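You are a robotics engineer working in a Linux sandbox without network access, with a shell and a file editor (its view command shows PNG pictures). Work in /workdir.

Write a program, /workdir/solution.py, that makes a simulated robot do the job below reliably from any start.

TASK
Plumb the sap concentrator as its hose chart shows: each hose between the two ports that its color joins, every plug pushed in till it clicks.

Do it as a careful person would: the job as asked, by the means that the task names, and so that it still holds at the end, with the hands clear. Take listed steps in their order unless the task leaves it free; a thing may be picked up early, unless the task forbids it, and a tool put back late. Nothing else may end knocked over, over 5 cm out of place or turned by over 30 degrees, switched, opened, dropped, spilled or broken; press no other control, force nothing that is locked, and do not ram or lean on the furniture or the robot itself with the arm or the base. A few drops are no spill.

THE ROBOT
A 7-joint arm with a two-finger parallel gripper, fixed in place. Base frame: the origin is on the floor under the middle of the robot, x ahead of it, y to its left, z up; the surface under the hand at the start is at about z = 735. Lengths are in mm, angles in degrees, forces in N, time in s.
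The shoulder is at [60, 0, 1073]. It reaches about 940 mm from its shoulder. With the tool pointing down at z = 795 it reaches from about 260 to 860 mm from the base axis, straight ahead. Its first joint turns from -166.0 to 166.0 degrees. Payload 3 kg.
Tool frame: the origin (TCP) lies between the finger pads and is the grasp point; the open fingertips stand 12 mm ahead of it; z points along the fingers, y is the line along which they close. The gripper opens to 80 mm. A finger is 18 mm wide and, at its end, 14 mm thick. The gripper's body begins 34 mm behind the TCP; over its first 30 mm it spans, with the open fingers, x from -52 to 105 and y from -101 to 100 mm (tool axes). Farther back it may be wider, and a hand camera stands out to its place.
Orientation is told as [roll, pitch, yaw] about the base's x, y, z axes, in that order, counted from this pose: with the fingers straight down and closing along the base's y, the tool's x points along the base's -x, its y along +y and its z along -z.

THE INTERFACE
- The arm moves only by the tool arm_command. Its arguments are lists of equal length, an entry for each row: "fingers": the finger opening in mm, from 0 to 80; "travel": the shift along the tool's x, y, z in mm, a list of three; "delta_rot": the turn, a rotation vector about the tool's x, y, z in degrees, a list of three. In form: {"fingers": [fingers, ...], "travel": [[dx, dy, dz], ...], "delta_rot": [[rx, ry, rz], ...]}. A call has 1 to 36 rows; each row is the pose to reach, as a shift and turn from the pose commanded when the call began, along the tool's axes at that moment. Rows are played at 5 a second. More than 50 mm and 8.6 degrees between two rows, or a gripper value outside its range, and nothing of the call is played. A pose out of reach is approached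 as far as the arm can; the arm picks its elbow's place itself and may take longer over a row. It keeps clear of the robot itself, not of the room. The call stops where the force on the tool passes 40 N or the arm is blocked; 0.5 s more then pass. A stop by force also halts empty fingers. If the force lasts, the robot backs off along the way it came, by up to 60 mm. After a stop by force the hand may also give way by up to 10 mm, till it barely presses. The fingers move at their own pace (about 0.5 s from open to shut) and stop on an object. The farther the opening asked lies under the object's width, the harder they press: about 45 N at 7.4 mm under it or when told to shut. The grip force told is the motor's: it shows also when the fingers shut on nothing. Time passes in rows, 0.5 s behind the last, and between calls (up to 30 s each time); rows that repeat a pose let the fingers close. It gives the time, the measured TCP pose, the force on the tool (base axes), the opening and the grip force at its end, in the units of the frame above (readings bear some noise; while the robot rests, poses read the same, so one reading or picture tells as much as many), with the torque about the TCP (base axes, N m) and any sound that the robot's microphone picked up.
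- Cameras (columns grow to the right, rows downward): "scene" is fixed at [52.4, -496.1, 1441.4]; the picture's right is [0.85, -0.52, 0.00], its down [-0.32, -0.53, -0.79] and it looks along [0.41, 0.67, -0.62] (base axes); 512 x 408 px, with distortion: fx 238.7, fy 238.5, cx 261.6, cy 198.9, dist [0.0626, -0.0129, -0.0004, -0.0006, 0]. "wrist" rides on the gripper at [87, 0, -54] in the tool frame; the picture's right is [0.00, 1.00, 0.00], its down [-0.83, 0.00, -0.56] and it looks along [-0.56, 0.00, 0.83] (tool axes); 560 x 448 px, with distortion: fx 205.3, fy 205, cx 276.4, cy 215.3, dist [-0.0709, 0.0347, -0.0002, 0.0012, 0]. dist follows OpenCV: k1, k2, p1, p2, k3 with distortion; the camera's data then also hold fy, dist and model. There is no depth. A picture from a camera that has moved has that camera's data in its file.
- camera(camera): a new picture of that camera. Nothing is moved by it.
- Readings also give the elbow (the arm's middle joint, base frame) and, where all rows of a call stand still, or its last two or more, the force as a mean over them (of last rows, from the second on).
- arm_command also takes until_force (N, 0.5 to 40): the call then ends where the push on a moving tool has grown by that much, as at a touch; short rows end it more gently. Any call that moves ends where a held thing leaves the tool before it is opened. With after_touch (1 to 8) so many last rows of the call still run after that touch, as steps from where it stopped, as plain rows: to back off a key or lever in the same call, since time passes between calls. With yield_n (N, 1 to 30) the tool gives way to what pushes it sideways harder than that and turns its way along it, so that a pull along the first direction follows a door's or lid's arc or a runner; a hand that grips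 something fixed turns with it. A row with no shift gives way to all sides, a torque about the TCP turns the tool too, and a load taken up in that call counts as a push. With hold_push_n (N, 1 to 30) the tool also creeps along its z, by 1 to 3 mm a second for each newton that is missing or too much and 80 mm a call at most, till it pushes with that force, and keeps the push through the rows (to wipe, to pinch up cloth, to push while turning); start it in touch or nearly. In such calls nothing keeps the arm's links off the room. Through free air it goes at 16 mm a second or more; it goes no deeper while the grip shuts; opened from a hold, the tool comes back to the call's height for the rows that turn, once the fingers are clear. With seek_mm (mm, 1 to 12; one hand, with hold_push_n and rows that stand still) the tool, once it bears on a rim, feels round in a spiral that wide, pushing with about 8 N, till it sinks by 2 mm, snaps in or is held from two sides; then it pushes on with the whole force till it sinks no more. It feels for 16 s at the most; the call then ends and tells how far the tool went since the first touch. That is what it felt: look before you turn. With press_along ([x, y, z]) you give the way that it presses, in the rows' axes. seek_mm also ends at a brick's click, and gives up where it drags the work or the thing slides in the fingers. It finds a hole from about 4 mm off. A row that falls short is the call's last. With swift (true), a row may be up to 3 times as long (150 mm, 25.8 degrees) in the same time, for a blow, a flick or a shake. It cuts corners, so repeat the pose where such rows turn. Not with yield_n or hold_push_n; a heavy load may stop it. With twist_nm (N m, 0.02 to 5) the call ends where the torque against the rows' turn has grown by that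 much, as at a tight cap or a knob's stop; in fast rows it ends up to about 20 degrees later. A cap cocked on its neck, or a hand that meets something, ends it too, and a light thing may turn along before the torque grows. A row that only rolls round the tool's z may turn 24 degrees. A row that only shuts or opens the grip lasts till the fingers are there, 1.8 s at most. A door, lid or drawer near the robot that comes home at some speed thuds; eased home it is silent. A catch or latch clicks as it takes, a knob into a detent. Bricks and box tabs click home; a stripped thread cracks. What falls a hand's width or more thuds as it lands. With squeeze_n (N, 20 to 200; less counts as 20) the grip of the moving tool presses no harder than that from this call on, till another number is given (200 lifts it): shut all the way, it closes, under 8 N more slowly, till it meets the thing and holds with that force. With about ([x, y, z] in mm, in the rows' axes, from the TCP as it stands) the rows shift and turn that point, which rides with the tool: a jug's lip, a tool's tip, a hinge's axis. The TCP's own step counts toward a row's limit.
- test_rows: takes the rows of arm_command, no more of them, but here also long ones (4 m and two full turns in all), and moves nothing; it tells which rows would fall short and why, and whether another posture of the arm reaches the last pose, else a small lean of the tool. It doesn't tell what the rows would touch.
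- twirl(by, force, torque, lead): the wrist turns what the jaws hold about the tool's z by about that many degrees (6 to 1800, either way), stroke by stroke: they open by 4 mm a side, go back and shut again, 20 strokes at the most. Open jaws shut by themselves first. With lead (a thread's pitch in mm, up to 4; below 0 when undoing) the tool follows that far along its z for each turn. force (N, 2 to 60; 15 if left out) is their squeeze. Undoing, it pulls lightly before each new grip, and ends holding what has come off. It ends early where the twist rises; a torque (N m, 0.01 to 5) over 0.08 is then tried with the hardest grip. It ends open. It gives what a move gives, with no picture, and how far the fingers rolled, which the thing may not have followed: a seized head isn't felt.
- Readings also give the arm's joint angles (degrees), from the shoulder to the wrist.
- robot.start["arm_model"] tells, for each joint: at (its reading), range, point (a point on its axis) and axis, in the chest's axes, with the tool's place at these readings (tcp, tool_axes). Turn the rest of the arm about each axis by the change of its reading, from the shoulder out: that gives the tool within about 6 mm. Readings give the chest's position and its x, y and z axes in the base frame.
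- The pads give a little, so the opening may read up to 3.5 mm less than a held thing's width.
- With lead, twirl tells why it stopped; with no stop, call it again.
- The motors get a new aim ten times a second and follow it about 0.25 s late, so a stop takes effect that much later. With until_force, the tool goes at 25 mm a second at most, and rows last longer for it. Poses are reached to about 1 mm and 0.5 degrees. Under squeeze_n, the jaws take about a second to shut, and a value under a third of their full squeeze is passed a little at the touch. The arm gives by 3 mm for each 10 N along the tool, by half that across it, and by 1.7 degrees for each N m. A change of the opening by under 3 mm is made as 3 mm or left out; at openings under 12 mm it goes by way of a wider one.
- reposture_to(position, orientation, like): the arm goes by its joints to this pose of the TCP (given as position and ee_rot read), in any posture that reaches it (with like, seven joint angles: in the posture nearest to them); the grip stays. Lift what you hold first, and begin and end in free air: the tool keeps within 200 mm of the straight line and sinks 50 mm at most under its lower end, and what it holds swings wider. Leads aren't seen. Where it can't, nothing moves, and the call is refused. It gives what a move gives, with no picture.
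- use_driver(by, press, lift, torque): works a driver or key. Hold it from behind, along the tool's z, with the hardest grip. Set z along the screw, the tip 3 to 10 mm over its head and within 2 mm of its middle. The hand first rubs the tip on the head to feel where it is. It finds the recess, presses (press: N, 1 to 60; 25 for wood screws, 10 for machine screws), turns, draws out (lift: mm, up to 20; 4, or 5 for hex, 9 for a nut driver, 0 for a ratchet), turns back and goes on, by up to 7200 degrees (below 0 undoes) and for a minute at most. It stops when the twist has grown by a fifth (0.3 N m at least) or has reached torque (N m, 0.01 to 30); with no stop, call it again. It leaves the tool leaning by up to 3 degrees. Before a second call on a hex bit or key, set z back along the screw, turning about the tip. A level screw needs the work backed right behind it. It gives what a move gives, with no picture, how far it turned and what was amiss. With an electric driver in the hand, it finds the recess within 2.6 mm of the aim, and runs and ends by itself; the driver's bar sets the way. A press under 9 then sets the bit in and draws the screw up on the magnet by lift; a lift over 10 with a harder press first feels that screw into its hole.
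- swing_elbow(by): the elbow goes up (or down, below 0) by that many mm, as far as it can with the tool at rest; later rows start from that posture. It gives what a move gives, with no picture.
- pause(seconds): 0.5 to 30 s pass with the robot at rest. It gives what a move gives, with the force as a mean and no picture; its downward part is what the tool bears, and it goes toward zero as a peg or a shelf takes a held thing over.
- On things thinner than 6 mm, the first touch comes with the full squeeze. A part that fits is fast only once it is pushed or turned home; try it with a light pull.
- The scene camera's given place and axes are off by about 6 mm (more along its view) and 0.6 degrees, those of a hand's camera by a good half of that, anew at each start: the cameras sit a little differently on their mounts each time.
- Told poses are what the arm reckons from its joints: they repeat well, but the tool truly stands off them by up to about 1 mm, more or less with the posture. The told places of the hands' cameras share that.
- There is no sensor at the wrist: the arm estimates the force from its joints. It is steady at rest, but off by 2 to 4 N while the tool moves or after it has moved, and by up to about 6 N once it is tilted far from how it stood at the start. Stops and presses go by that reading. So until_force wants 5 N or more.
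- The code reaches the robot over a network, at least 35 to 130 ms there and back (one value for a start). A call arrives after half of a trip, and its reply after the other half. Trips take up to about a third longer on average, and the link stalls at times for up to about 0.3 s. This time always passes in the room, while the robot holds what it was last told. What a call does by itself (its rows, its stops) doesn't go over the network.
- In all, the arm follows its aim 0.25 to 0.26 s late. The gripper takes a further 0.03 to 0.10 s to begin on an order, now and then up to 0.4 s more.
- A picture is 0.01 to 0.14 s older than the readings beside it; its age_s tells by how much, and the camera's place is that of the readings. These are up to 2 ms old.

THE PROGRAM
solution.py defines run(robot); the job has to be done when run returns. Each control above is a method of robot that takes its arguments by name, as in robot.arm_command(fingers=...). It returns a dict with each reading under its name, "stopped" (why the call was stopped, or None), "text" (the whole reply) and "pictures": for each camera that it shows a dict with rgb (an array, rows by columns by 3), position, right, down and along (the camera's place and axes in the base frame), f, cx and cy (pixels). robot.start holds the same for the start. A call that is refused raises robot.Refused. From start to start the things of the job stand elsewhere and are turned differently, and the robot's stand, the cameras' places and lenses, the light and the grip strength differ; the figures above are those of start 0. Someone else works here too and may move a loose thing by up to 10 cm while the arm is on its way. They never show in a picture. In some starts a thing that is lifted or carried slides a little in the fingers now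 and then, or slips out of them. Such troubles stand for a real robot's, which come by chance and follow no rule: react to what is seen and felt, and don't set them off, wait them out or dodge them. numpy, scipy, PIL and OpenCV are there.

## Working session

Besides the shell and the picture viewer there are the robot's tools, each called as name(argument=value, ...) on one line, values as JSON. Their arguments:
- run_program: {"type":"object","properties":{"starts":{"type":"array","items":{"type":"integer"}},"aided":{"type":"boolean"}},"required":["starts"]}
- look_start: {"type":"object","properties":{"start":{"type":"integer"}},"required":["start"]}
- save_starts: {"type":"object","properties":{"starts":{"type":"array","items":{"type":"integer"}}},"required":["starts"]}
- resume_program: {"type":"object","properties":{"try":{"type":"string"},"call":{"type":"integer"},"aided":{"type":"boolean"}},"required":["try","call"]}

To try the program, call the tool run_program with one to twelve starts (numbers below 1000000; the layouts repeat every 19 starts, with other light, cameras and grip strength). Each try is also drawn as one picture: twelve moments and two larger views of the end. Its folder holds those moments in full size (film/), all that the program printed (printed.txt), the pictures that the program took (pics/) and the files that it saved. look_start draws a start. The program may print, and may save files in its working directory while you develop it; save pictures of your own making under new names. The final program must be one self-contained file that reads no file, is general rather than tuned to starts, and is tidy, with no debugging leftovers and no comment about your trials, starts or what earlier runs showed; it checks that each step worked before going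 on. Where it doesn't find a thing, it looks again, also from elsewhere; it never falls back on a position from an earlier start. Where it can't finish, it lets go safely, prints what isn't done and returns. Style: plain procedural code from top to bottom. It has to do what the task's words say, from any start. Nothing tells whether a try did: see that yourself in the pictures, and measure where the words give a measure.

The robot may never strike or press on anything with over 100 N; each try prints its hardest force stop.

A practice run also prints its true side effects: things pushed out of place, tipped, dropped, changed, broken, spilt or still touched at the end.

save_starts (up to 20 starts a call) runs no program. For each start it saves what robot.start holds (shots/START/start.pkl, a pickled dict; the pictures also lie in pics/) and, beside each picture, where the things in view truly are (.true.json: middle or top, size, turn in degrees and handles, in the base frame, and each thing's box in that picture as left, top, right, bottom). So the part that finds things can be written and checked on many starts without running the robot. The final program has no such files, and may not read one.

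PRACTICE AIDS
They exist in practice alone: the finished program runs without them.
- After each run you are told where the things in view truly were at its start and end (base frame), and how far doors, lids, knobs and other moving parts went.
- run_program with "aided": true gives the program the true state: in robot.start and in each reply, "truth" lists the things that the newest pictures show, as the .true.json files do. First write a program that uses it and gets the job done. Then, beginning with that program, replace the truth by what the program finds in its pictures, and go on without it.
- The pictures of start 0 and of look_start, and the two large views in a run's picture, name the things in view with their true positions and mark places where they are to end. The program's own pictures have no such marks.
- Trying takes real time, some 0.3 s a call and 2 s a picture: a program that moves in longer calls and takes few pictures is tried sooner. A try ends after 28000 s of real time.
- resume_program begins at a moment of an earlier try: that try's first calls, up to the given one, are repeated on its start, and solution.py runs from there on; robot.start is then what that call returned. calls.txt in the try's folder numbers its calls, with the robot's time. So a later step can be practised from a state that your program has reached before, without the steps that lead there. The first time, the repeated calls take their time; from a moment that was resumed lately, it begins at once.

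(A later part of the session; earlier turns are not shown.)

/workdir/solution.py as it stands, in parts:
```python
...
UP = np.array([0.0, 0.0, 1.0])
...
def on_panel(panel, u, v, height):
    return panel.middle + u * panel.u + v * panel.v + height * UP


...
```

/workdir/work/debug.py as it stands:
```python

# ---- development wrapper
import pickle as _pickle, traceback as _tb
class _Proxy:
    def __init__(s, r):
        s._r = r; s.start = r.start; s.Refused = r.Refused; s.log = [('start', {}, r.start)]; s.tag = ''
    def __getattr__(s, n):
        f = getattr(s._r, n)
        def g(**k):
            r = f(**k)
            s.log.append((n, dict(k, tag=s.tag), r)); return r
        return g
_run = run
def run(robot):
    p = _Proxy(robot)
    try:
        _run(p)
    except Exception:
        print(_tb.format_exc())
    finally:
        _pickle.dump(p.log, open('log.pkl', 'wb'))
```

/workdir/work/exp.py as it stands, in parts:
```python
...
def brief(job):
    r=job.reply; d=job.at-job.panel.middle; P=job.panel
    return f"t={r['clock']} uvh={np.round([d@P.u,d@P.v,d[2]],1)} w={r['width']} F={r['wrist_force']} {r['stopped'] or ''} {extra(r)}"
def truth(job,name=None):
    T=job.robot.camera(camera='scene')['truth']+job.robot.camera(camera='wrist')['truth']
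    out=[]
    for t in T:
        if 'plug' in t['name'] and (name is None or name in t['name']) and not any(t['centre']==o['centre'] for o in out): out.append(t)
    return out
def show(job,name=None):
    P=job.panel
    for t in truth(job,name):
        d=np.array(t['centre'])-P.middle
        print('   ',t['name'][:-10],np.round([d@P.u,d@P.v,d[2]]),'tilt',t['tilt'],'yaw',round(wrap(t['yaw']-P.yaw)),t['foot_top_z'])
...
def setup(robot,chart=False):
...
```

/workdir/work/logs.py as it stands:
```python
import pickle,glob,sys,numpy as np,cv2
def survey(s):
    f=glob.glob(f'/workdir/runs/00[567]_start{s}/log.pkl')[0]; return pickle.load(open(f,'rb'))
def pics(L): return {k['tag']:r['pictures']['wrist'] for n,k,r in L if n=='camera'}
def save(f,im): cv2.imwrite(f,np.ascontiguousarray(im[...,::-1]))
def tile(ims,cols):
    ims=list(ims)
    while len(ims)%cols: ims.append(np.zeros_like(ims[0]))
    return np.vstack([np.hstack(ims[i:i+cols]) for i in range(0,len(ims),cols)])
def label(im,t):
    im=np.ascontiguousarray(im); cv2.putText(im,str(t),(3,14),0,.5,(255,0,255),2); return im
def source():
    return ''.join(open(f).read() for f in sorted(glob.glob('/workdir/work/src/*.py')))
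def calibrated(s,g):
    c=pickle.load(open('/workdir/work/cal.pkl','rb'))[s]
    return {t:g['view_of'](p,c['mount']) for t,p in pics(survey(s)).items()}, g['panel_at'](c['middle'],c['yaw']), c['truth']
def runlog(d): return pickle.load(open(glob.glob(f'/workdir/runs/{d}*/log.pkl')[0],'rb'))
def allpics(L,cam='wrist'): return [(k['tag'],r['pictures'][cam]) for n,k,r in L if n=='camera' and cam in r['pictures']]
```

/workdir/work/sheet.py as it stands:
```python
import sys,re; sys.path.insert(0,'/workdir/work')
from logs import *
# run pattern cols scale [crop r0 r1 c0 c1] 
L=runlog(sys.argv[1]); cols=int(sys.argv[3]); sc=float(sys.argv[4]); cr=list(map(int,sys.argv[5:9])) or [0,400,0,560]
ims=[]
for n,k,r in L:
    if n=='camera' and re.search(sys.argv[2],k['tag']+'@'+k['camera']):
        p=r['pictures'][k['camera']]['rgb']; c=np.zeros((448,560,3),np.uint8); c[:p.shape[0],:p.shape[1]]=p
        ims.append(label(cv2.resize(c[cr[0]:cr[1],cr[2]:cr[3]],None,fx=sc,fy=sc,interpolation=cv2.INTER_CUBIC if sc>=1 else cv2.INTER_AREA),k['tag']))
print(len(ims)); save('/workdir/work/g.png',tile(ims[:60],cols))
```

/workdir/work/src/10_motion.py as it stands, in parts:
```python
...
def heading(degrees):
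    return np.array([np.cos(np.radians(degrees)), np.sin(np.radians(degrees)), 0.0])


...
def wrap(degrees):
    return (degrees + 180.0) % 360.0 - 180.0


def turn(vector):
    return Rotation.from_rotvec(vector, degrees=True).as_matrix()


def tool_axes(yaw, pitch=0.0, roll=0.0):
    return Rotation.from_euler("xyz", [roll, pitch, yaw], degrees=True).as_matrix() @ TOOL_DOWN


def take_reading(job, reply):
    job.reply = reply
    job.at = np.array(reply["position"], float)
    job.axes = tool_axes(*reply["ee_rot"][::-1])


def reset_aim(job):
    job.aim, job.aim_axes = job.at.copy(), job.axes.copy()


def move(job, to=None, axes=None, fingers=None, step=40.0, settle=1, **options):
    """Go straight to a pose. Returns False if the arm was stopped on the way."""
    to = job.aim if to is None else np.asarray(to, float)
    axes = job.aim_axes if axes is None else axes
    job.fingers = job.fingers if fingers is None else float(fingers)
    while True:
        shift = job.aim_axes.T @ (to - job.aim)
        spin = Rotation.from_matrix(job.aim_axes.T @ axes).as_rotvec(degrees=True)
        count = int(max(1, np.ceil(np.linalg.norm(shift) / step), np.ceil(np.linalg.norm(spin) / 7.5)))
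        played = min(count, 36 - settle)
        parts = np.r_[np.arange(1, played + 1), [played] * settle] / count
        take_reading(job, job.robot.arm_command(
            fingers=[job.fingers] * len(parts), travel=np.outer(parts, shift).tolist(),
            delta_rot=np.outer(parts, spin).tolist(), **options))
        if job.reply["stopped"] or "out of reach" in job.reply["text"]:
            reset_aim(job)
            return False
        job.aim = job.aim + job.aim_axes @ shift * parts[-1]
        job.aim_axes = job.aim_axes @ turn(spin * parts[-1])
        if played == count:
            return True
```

View /workdir/work/g.png

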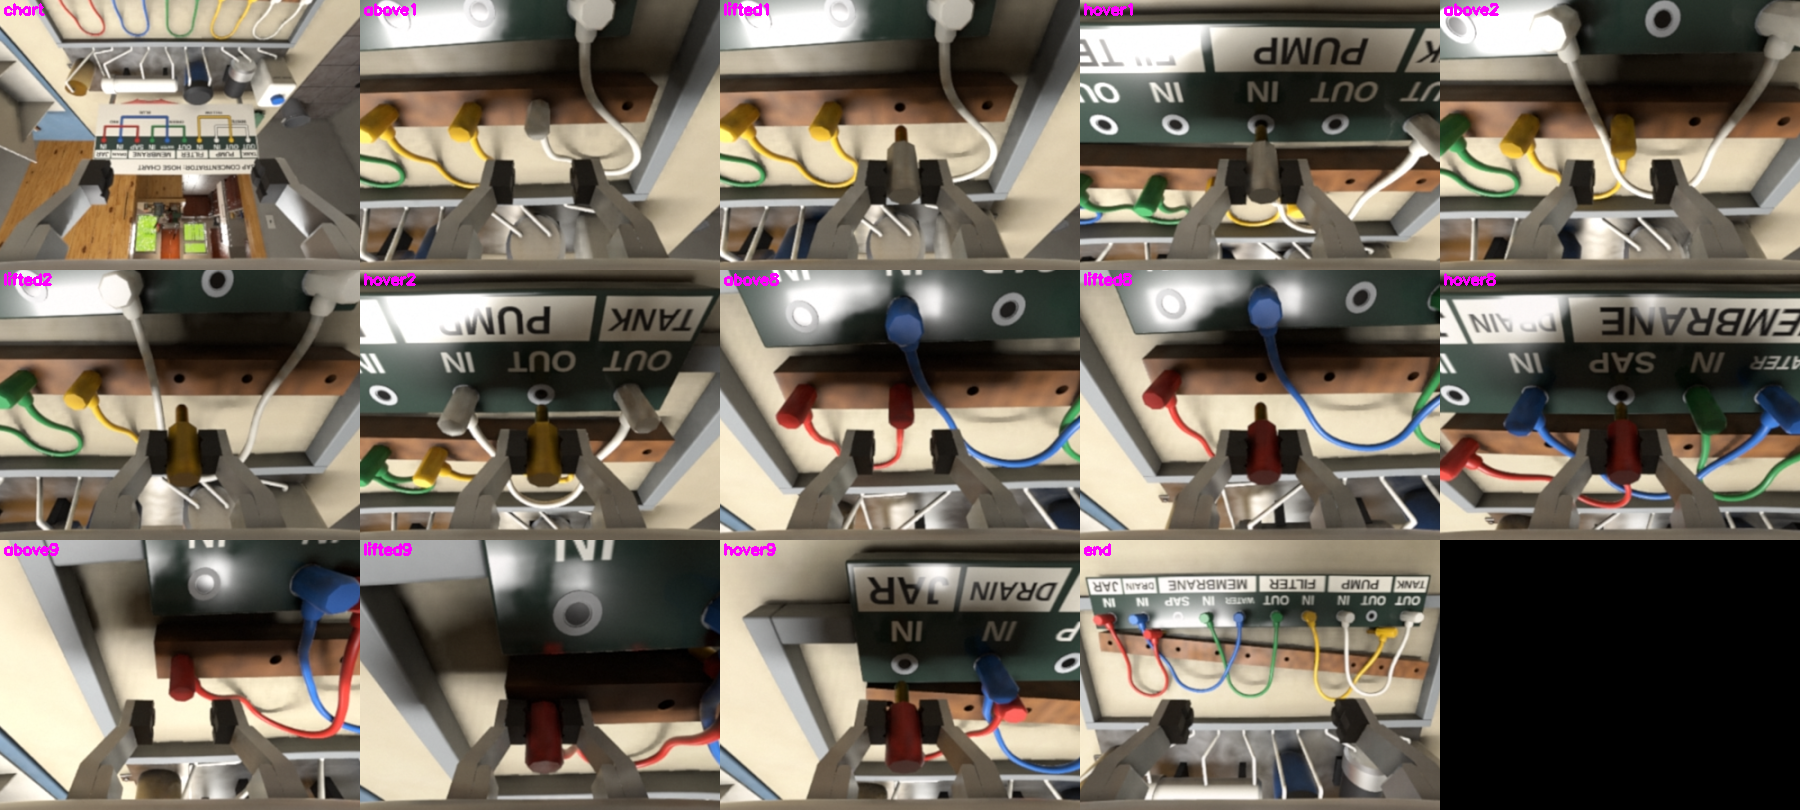

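```bash
cd /workdir; cat > work/calls.py <<'E'
import sys,re; sys.path.insert(0,'/workdir/work')
from logs import *
L=runlog(sys.argv[1]); a,b=int(sys.argv[2]),int(sys.argv[3])
skip=('clock','position','ee_rot','wrist_force','moment','width','finger_f','joint','elbow','chest','stopped in','stops so')
for i,(n,k,r) in enumerate(L):
    if not a<=i<=b: continue
    if n=='camera': print(i,'cam',k['tag']); continue
    if 'position' not in r: print(i,n,r['text'][:150]); continue
    o={q:w for q,w in k.items() if q not in('fingers','travel','delta_rot','tag','position','orientation','like')}
    ex=' '.join(l for l in r['text'].split('\n') if not l.startswith(skip))
    print(i,(len(k['fingers']),k['fingers'][-1],np.round(k['travel'][-1],1).tolist()) if n=='arm_command' else n,o or '',r['position'],r['ee_rot'],'w',r['width'],r['finger_force'],'F',r['wrist_force'],(r['stopped'] or '')[:70],ex[:130])
E
python3 work/calls.py 008 50 76; python3 work/calls.py 008 126 138; python3 work/sheet.py 008 '(lifted)[0-9]@' 10 1.5 200 340 220 340
```

```text
50 cam hover2
51 (15, 0.0, [0, 0, 0]) {'hold_push_n': 30} [287.2, 486.3, 800.0] [0.1, -0.5, 44.8] w 16.6 45.0 F [-1.3, -9.6, 29.7]  mean force: [-2.1, -8.79, 24.67]
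52 (10, 0.0, [0, 0, 0]) {'hold_push_n': 30, 'yield_n': 2} [287.3, 486.0, 799.9] [0.2, -0.9, 44.8] w 16.6 44.8 F [-0.7, -2.4, 28.8]  mean force: [-0.28, -3.72, 29.21]
53 (3, 32.0, [0.0, 0.0, 0.0])  [287.2, 486.1, 799.7] [0.2, -0.9, 44.9] w 31.6 0.1 F [0.4, -1.0, 0.0]  mean force: [0.39, -0.9, 0.04]
54 (3, 32.0, [0.9, -0.4, -31.0])  [285.0, 481.6, 816.0] [-0.2, 0.7, 44.8] w 31.6 0.0 F [-0.2, -0.3, -0.4]  
55 (4, 32.0, [-70.1, -94.1, 0.0])  [402.0, 464.2, 815.0] [-0.2, 0.9, 43.1] w 31.6 0.0 F [0.1, -0.8, -0.5]  
56 cam above3
57 (4, 32.0, [-0.0, -0.0, 45.0]) {'until_force': 12} [401.7, 464.0, 773.3] [-0.1, 0.7, 43.2] w 31.5 0.0 F [-0.1, -2.0, 6.5]  
58 (4, 0.0, [0.0, 0.0, 0.0])  [401.7, 464.0, 773.3] [0.0, 0.4, 42.6] w 17.9 44.8 F [-0.8, -0.8, 5.5]  mean force: [-0.67, -1.24, 5.65]
59 (4, 0.0, [-0.0, -0.0, -45.0])  [401.0, 463.7, 815.4] [-0.1, 0.7, 42.7] w 17.9 45.1 F [1.0, -0.8, -1.2]  
60 cam lifted3
61 (5, 0.0, [69.3, -24.4, -0.0])  [367.4, 399.4, 816.0] [-0.2, 0.9, 44.8] w 17.9 44.8 F [0.4, 0.8, 0.3]  
62 (3, 0.0, [-0.0, 0.0, 21.0])  [367.0, 398.6, 795.6] [-0.2, 0.9, 44.8] w 17.9 45.3 F [-0.4, -0.4, 0.7]  
63 cam hover3
64 (2, 0.0, [0, 0, 0]) {'hold_push_n': 30, 'seek_mm': 4} [366.0, 400.2, 777.7] [-0.2, -0.7, 45.1] w 17.9 45.0 F [1.3, -0.5, 0.4] stopped in row 2: it sank and bears again, or is held from two sides;  mean force: [0.14, 0.11, 7.41] the tool went since the first touch: [-0.8, -0.2, -8.4]
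65 (10, 0.0, [0, 0, 0]) {'hold_push_n': 30, 'yield_n': 2} [366.1, 400.0, 773.6] [0.0, -1.1, 45.2] w 17.9 44.9 F [0.7, -1.8, 28.6]  mean force: [-1.61, -3.45, 24.45] heard: snap
66 (3, 32.0, [0.0, 0.0, 0.0])  [366.1, 400.0, 773.6] [0.0, -1.0, 45.1] w 31.9 0.0 F [0.4, -0.9, 0.0]  mean force: [0.34, -0.63, 0.09]
67 (4, 32.0, [-4.8, 0.2, -57.0])  [366.4, 400.7, 817.3] [-0.4, 0.4, 45.3] w 31.9 0.0 F [-0.8, -2.2, 1.1]  
68 (3, 32.0, [-68.7, -34.6, -0.0])  [438.9, 425.2, 816.8] [-0.1, 0.7, 43.5] w 31.9 0.1 F [1.5, -1.4, 1.1]  
69 cam above4
70 (4, 32.0, [0.0, 0.0, 45.0]) {'until_force': 12} [439.4, 424.8, 773.5] [0.0, 0.5, 43.6] w 31.9 0.1 F [0.0, -2.9, 4.7]  
71 (4, 0.0, [0.0, 0.0, 0.0])  [439.0, 426.0, 773.4] [0.0, 0.4, 43.2] w 16.6 44.5 F [-0.5, -1.8, 5.7]  mean force: [-0.35, -1.87, 5.4]
72 (4, 0.0, [-0.0, -0.0, -45.0])  [438.9, 424.8, 817.0] [0.0, 0.6, 43.1] w 16.6 45.0 F [0.7, -2.2, -1.3]  
73 cam lifted4
74 (5, 0.0, [68.0, -21.8, 0.0])  [404.3, 362.7, 817.4] [-0.1, 0.7, 45.2] w 16.6 45.5 F [1.5, -1.4, 0.0]  
75 (3, 0.0, [0.0, 0.0, 21.0])  [404.8, 362.5, 796.6] [-0.1, 0.7, 45.2] w 16.6 45.5 F [0.7, 0.3, 0.6]  
76 cam hover4
126 (10, 0.0, [0, 0, 0]) {'hold_push_n': 30, 'yield_n': 2} [527.7, 243.9, 800.4] [0.0, -2.1, 45.0] w 16.6 44.5 F [-1.7, 1.0, 30.4]  mean force: [-2.57, -1.38, 29.06]
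127 (3, 32.0, [0.0, 0.0, 0.0])  [527.7, 244.0, 800.3] [0.0, -2.1, 45.0] w 31.6 0.0 F [0.5, -2.7, 0.2]  mean force: [0.37, -2.66, 0.26]
128 (3, 32.0, [-1.1, 0.8, -30.3])  [524.0, 242.9, 816.8] [0.0, 0.7, 44.5] w 31.6 0.2 F [0.9, -2.0, -0.1]  
129 (5, 32.0, [-59.3, -138.0, -0.0])  [663.4, 186.4, 815.4] [0.0, 0.8, 42.6] w 31.6 0.1 F [-0.7, -0.8, 0.2]  
130 cam above9
131 (4, 32.0, [0.0, -0.0, 45.0]) {'until_force': 12} [662.9, 186.8, 773.5] [0.0, 0.6, 42.7] w 31.9 0.6 F [-2.6, -1.3, 8.2]  
132 (4, 0.0, [0.0, 0.0, 0.0])  [663.2, 187.1, 773.5] [0.0, 0.4, 42.7] w 17.9 45.4 F [-1.7, -0.8, 8.3]  mean force: [-1.84, -0.81, 8.14]
133 (4, 0.0, [-0.0, 0.0, -45.0])  [663.0, 186.9, 773.7] [0.0, 0.6, 42.7] w 17.9 44.8 F [-1.7, -2.3, 0.9] stopped in row 2: the force on the tool passed its limit at 40 N (the  
134 cam lifted9
135 (6, 0.0, [56.3, 10.6, -56.4])  [614.8, 156.5, 830.1] [-0.1, -0.1, 45.1] w 17.9 44.8 F [0.7, 0.8, 0.3]  
136 (3, 0.0, [-0.0, -0.0, 21.0])  [614.8, 156.5, 809.5] [-0.1, -0.1, 45.1] w 17.9 44.8 F [1.4, -1.9, 0.3]  
137 cam hover9
138 (2, 0.0, [0, 0, 0]) {'hold_push_n': 30, 'seek_mm': 4} [610.9, 156.0, 773.6] [0.0, -0.7, 45.1] w 17.9 45.1 F [-1.1, -3.1, 3.1] stopped in row 2: it sank and bears again, or is held from two sides;  mean force: [0.48, -1.92, 8.48] the tool went since the first touch: [-4.7, -1.2, -19.3] heard: snap
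10
```

View /workdir/work/g.png

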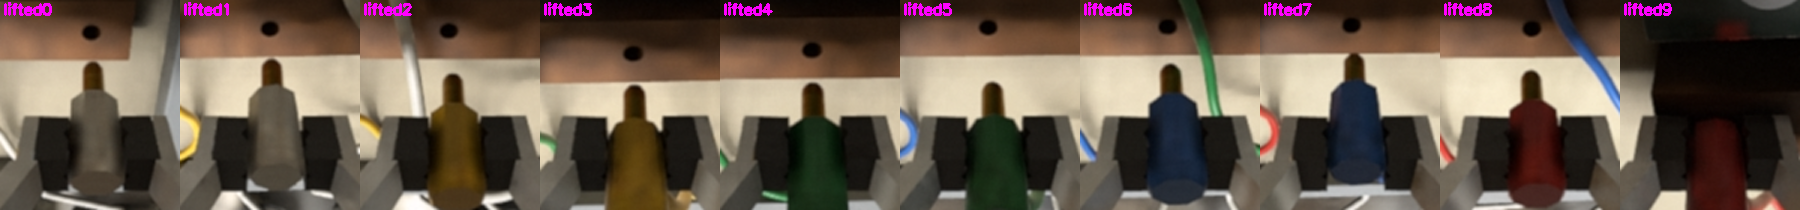

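```bash
cd /workdir; python3 - <<'E'
import sys; sys.path.insert(0,'work')
from logs import *
L=runlog('008')
print(L[133][2]['stopped'])
for i,(n,k,r) in enumerate(L):
    if n=='camera' and 'truth' in r and i>10:
        t=[t for t in r['truth'] if 'rest' in t['name']]
        if t: print(i,k['tag'],t[0]['centre'],t[0]['yaw'],t[0]['tilt'],end=' | ')
for i in (130,134):
    print(); print([ (t['centre'],t['yaw'],t['tilt']) for t in L[i][2]['truth'] if t['name']=='red hose plug'])
E
```

```text
stopped in row 2: the force on the tool passed its limit at 40 N (the readings are from after the stop); the commanded pose is now the measured one
12 low-1 [466.0, 401.0, 748.0] -47.0 0 | 14 yawA [466.0, 401.0, 748.0] -47.0 0 | 16 yawA [466.0, 401.0, 748.0] -47.0 0 | 17 yawA [466.0, 401.0, 748.0] -47.0 0 | 19 above0 [466.0, 401.0, 748.0] -47.0 0 | 23 lifted0 [466.0, 400.0, 748.0] -47.0 0 | 26 hover0 [466.0, 400.0, 748.0] -47.0 0 | 31 above1 [466.0, 400.0, 748.0] -47.0 0 | 35 lifted1 [466.0, 400.0, 748.0] -47.0 0 | 38 hover1 [466.0, 400.0, 748.0] -47.0 0 | 43 above2 [466.0, 400.0, 748.0] -47.0 0 | 47 lifted2 [467.0, 399.0, 748.0] -47.0 0 | 50 hover2 [467.0, 399.0, 748.0] -47.0 0 | 56 above3 [467.0, 399.0, 748.0] -47.0 0 | 60 lifted3 [466.0, 399.0, 748.0] -46.0 0 | 63 hover3 [466.0, 399.0, 748.0] -46.0 0 | 69 above4 [466.0, 399.0, 748.0] -46.0 0 | 73 lifted4 [465.0, 400.0, 748.0] -47.0 0 | 76 hover4 [465.0, 400.0, 748.0] -47.0 0 | 81 above5 [465.0, 400.0, 748.0] -47.0 0 | 85 lifted5 [466.0, 399.0, 748.0] -47.0 0 | 88 hover5 [466.0, 399.0, 748.0] -47.0 0 | 93 above6 [466.0, 399.0, 748.0] -47.0 0 | 97 lifted6 [466.0, 399.0, 748.0] -47.0 0 | 100 hover6 [466.0, 399.0, 748.0] -47.0 0 | 105 above7 [466.0, 399.0, 748.0] -47.0 0 | 109 lifted7 [464.0, 400.0, 748.0] -47.0 0 | 112 hover7 [464.0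, 400.0, 748.0] -47.0 0 | 117 above8 [464.0, 400.0, 748.0] -47.0 0 | 121 lifted8 [464.0, 401.0, 748.0] -47.0 0 | 124 hover8 [464.0, 401.0, 748.0] -47.0 0 | 130 above9 [464.0, 401.0, 748.0] -47.0 0 | 134 lifted9 [464.0, 401.0, 748.0] -47.0 0 | 137 hover9 [470.0, 408.0, 748.0] -51.0 0 | 142 end [470.0, 408.0, 748.0] -51.0 0 | 143 end [470.0, 408.0, 748.0] -51.0 0 | 
[([553.0, 232.0, 775.0], -23.0, 68), ([666.0, 193.0, 766.0], -9.0, 3)]

[([583.0, 241.0, 761.0], -38.0, 12), ([667.0, 193.0, 767.0], -27.0, 3)]
```

```bash
cd /workdir
python3 - <<'E'
s=open('work/src/10_motion.py').read()
a=s.index('def move(')
s=s[:a]+'''def play(job, to, axes, step, settle, options):
    """One straight run of rows. Returns False if the arm was stopped or fell short."""
    while True:
        shift = job.aim_axes.T @ (to - job.aim)
        spin = Rotation.from_matrix(job.aim_axes.T @ axes).as_rotvec(degrees=True)
        count = int(max(1, np.ceil(np.linalg.norm(shift) / step), np.ceil(np.linalg.norm(spin) / 7.5)))
        played = min(count, 36 - settle)
        parts = np.r_[np.arange(1, played + 1), [played] * settle] / count
        take_reading(job, job.robot.arm_command(
            fingers=[job.fingers] * len(parts), travel=np.outer(parts, shift).tolist(),
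            delta_rot=np.outer(parts, spin).tolist(), **options))
        if job.reply["stopped"] or "out of reach" in job.reply["text"]:
            reset_aim(job)
            return False
        job.aim = job.aim + job.aim_axes @ shift * parts[-1]
        job.aim_axes = job.aim_axes @ turn(spin * parts[-1])
        if played == count:
            return True


def move(job, to=None, axes=None, fingers=None, step=40.0, settle=1, within=2.0, **options):
    """Go straight to a pose and trim what the reading is off by. Returns False if that failed."""
    to = job.aim if to is None else np.asarray(to, float)
    axes = job.aim_axes if axes is None else axes
    job.fingers = job.fingers if fingers is None else float(fingers)
    for _ in range(3):
        if not play(job, to, axes, step, settle, options):
            return False
        twist = np.degrees(Rotation.from_matrix(job.axes.T @ axes).magnitude())
        if np.linalg.norm(job.at - to) <= within and twist <= max(within / 3, 0.4):
            break
        reset_aim(job)
    return True


def stand(job, rows, fingers=None, **options):
    """Rows that stay in place: to work the fingers, or to push by force."""
    job.fingers = job.fingers if fingers is None else float(fingers)
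    still = [[0.0, 0.0, 0.0]] * rows
    take_reading(job, job.robot.arm_command(fingers=[job.fingers] * rows, travel=still, delta_rot=still, **options))
    if options or job.reply["stopped"]:
        reset_aim(job)


'''
open('work/src/10_motion.py','w').write(s)
E
cat > work/e5.py <<'E'
def run(robot):
    job=setup(robot); P=job.panel
    move(job,on_panel(P,0,30,240),tool_axes(P.yaw+90,20))
    T=truth(job)
    lying=[t for t in T if t['tilt']>30][0]; t=[t for t in T if t['name']==lying['name'] and t is not lying][0]
    name=t['name'].split()[0]; sg=1 if name=='red' else -1
    yaw=P.yaw+wrap(t['yaw']-P.yaw)
    g=np.array(t['centre'])-4.5*heading(yaw+90); g[2]=P.middle[2]+23
    move(job,g+65*UP,tool_axes(yaw+90),32)
    move(job,g,step=15,until_force=12,within=.5); stand(job,4,0); print(brief(job))
    move(job,g+30*UP,step=10,yield_n=2,within=9); print(brief(job))
    def snap(tag): robot.tag=tag; print(tag,brief(job)); show(job,name)
    for h in (120,200,280,340):
        move(job,on_panel(P,sg*250,40,h),step=15); snap(f'h{h}')
    move(job,on_panel(P,sg*250,0,340),tool_axes(P.yaw+90-sg*90),step=15); snap('turned')
    stand(job,15); snap('wait')
    move(job,on_panel(P,sg*330,0,280),step=15); snap('a')
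    for u,h in ((330,220),(280,180),(230,130),(170,80),(120,50),(85,47)):
        move(job,on_panel(P,sg*u,0,h),step=15); snap(f'{u},{h}')
E
cat work/src/*.py work/exp.py work/e5.py work/debug.py > solution.py
```

```text
(no output)
```

run_program(starts=[18], aided=true)

```text
start 18: the program ran to its end; ended at 58 s after 61 calls; force stops 0; side effects: sap red hose a is still touched; picture: runs/009_start18/film.png
truly, at the start (base frame, mm): white hose middle [629.0, -211.0, 751.0]; white hose plug middle [597.0, -127.0, 766.0], turned -135.0 degrees; white hose plug middle [546.0, -178.0, 766.0], turned -135.0 degrees; yellow hose middle [539.0, -301.0, 751.0]; yellow hose plug middle [506.0, -218.0, 766.0], turned -135.0 degrees; yellow hose plug middle [455.0, -269.0, 766.0], turned -135.0 degrees; green hose middle [448.0, -392.0, 751.0]; green hose plug middle [416.0, -308.0, 766.0], turned -135.0 degrees; green hose plug middle [365.0, -359.0, 766.0], turned -135.0 degrees; blue hose middle [358.0, -482.0, 751.0]; blue hose plug middle [325.0, -399.0, 766.0], turned -135.0 degrees; blue hose plug middle [274.0, -450.0, 766.0], turned -135.0 degrees; red hose middle [207.0, -607.0, 756.0]; red hose plug middle [235.0, -490.0, 766.0], turned -144.0 degrees; red hose plug middle [87.0, -640.0, 745.0], turned -126.0 degrees; hose rest middle [387.0, -330.0, 748.0], turned -135.0 degrees
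truly, at the end (base frame, mm): white hose middle [629.0, -211.0, 751.0]; white hose plug middle [597.0, -127.0, 766.0], turned -135.0 degrees; white hose plug middle [546.0, -178.0, 766.0], turned -135.0 degrees; yellow hose middle [539.0, -301.0, 751.0]; yellow hose plug middle [506.0, -217.0, 766.0], turned -135.0 degrees; yellow hose plug middle [455.0, -268.0, 766.0], turned -135.0 degrees; green hose middle [448.0, -392.0, 751.0]; green hose plug middle [365.0, -359.0, 766.0], turned -135.0 degrees; blue hose middle [358.0, -482.0, 751.0]; blue hose plug middle [325.0, -398.0, 766.0], turned -135.0 degrees; blue hose plug middle [274.0, -449.0, 766.0], turned -135.0 degrees; red hose middle [140.0, -376.0, 762.0]; red hose plug middle [280.0, -352.0, 790.0], turned 135.0 degrees; red hose plug middle [34.0, -326.0, 694.0], turned 161.0 degrees; hose rest middle [387.0, -330.0, 748.0], turned -135.0 degrees
]
    red [378.  69. -12.] tilt 89 yaw -5 [733.0, 764.0]
h280 t=34.5 uvh=[250.2  40.2 279.5] w=16.6 F=[1.3, -0.5, 0.5]  
    red [250.  46. 262.] tilt 3 yaw -9 [997.0, 1048.0]
    red [323.  83.  21.] tilt 95 yaw 14 [767.0, 798.0]
    red [315.  91.  18.] tilt 98 yaw 16 [762.0, 796.0]
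h340 t=36.5 uvh=[250.2  39.7 340. ] w=16.6 F=[2.8, -0.2, -1.0]  
    red [250.  46. 322.] tilt 3 yaw -9 [1058.0, 1109.0]
    red [316.  93.  78.] tilt 98 yaw 17 [822.0, 856.0]
    red [315. 100.  77.] tilt 100 yaw 19 [820.0, 856.0]
turned t=39.7 uvh=[250.6  -0.4 339.3] w=16.6 F=[1.6, -1.1, -2.2]  
    red [255.  -0. 322.] tilt 3 yaw -90 [1057.0, 1108.0]
    red [321. -62.  78.] tilt 100 yaw -61 [822.0, 856.0]
    red [322. -58.  77.] tilt 100 yaw -60 [820.0, 855.0]
wait t=43.6 uvh=[ 2.505e+02 -3.000e-01  3.393e+02] w=16.6 F=[1.7, -0.8, -2.1]  mean force: [1.77, -0.9, -2.21]
    red [255.  -0. 322.] tilt 3 yaw -90 [1057.0, 1108.0]
    red [316. -63.  78.] tilt 98 yaw -62 [822.0, 856.0]
a t=46.0 uvh=[ 3.299e+02 -1.000e-01  2.801e+02] w=16.6 F=[1.7, -1.0, 0.5]  
    red [335.   0. 262.] tilt 3 yaw -90 [998.0, 1049.0]
    red [391. -63.  19.] tilt 97 yaw -62 [763.0, 796.0]
    red [335.  -0. 262.] tilt 3 yaw -90 [998.0, 1049.0]
    red [384. -64.  20.] tilt 95 yaw -64 [766.0, 797.0]
330,220 t=48.0 uvh=[ 3.302e+02 -3.000e-01  2.200e+02] w=16.6 F=[2.0, -0.9, -1.1]  
    red [335.   0. 202.] tilt 3 yaw -90 [938.0, 989.0]
    red [388. -72. -13.] tilt 90 yaw -80 [735.0, 762.0]
280,180 t=50.0 uvh=[ 2.803e+02 -2.000e-01  1.796e+02] w=16.6 F=[2.1, -2.4, -0.8]  
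    red [285.  -0. 162.] tilt 3 yaw -90 [898.0, 949.0]
    red [364. -92. -13.] tilt 90 yaw -95 [735.0, 761.0]
    red [362. -93. -13.] tilt 90 yaw -95 [735.0, 761.0]
230,130 t=52.0 uvh=[230.2   0.3 130.1] w=16.6 F=[0.5, -1.1, -0.4]  
    red [235.   0. 112.] tilt 3 yaw -90 [848.0, 899.0]
    red [ 254. -176.  -38.] tilt 76 yaw -74 [701.0, 744.0]
    red [ 256. -175.  -60.] tilt 79 yaw -64 [681.0, 721.0]
170,80 t=54.2 uvh=[170.4   0.7  79.8] w=16.6 F=[0.6, -2.4, 0.5]  
    red [176.   0.  62.] tilt 3 yaw -90 [797.0, 849.0]
    red [ 269. -182.  -70.] tilt 96 yaw -84 [672.0, 709.0]
120,50 t=56.0 uvh=[120.4   0.5  49.2] w=16.6 F=[1.7, -0.2, -2.0]  
    red [126.   0.  32.] tilt 3 yaw -90 [767.0, 818.0]
    red [ 279. -191.  -68.] tilt 97 yaw -65 [675.0, 711.0]
85,47 t=57.6 uvh=[85.1  0.8 46.4] w=16.6 F=[2.4, -1.0, -0.7]  
    red [90.  1. 29.] tilt 3 yaw -90 [764.0, 815.0]
    red [ 246. -191.  -67.] tilt 96 yaw -64 [676.0, 712.0]
```

```bash
cd /workdir; ls work work/src runs
```

```text
runs:
002_start1
003_start0
004_start0
005_start1
006_start10
006_start2
006_start3
006_start4
006_start5
006_start6
006_start7
006_start8
006_start9
007_start11
007_start12
007_start13
007_start14
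007_start15
007_start16
007_start17
007_start18
007_start19
008_start0
009_start18

work:
a1.py
a2.py
a3.py
base.py
cal.pkl
cal0.pkl
calls.py
debug.py
e1.py
e2.py
e3.py
e4.py
e5.py
exp.py
g.png
g2.png
geo.py
grid.py
logs.py
m0.png
m12.png
m16.png
m4.png
m8.png
mkcal.py
mont.py
sheet.py
src

work/src:
00_head.py
10_motion.py
20_camera.py
30_panel.py
```

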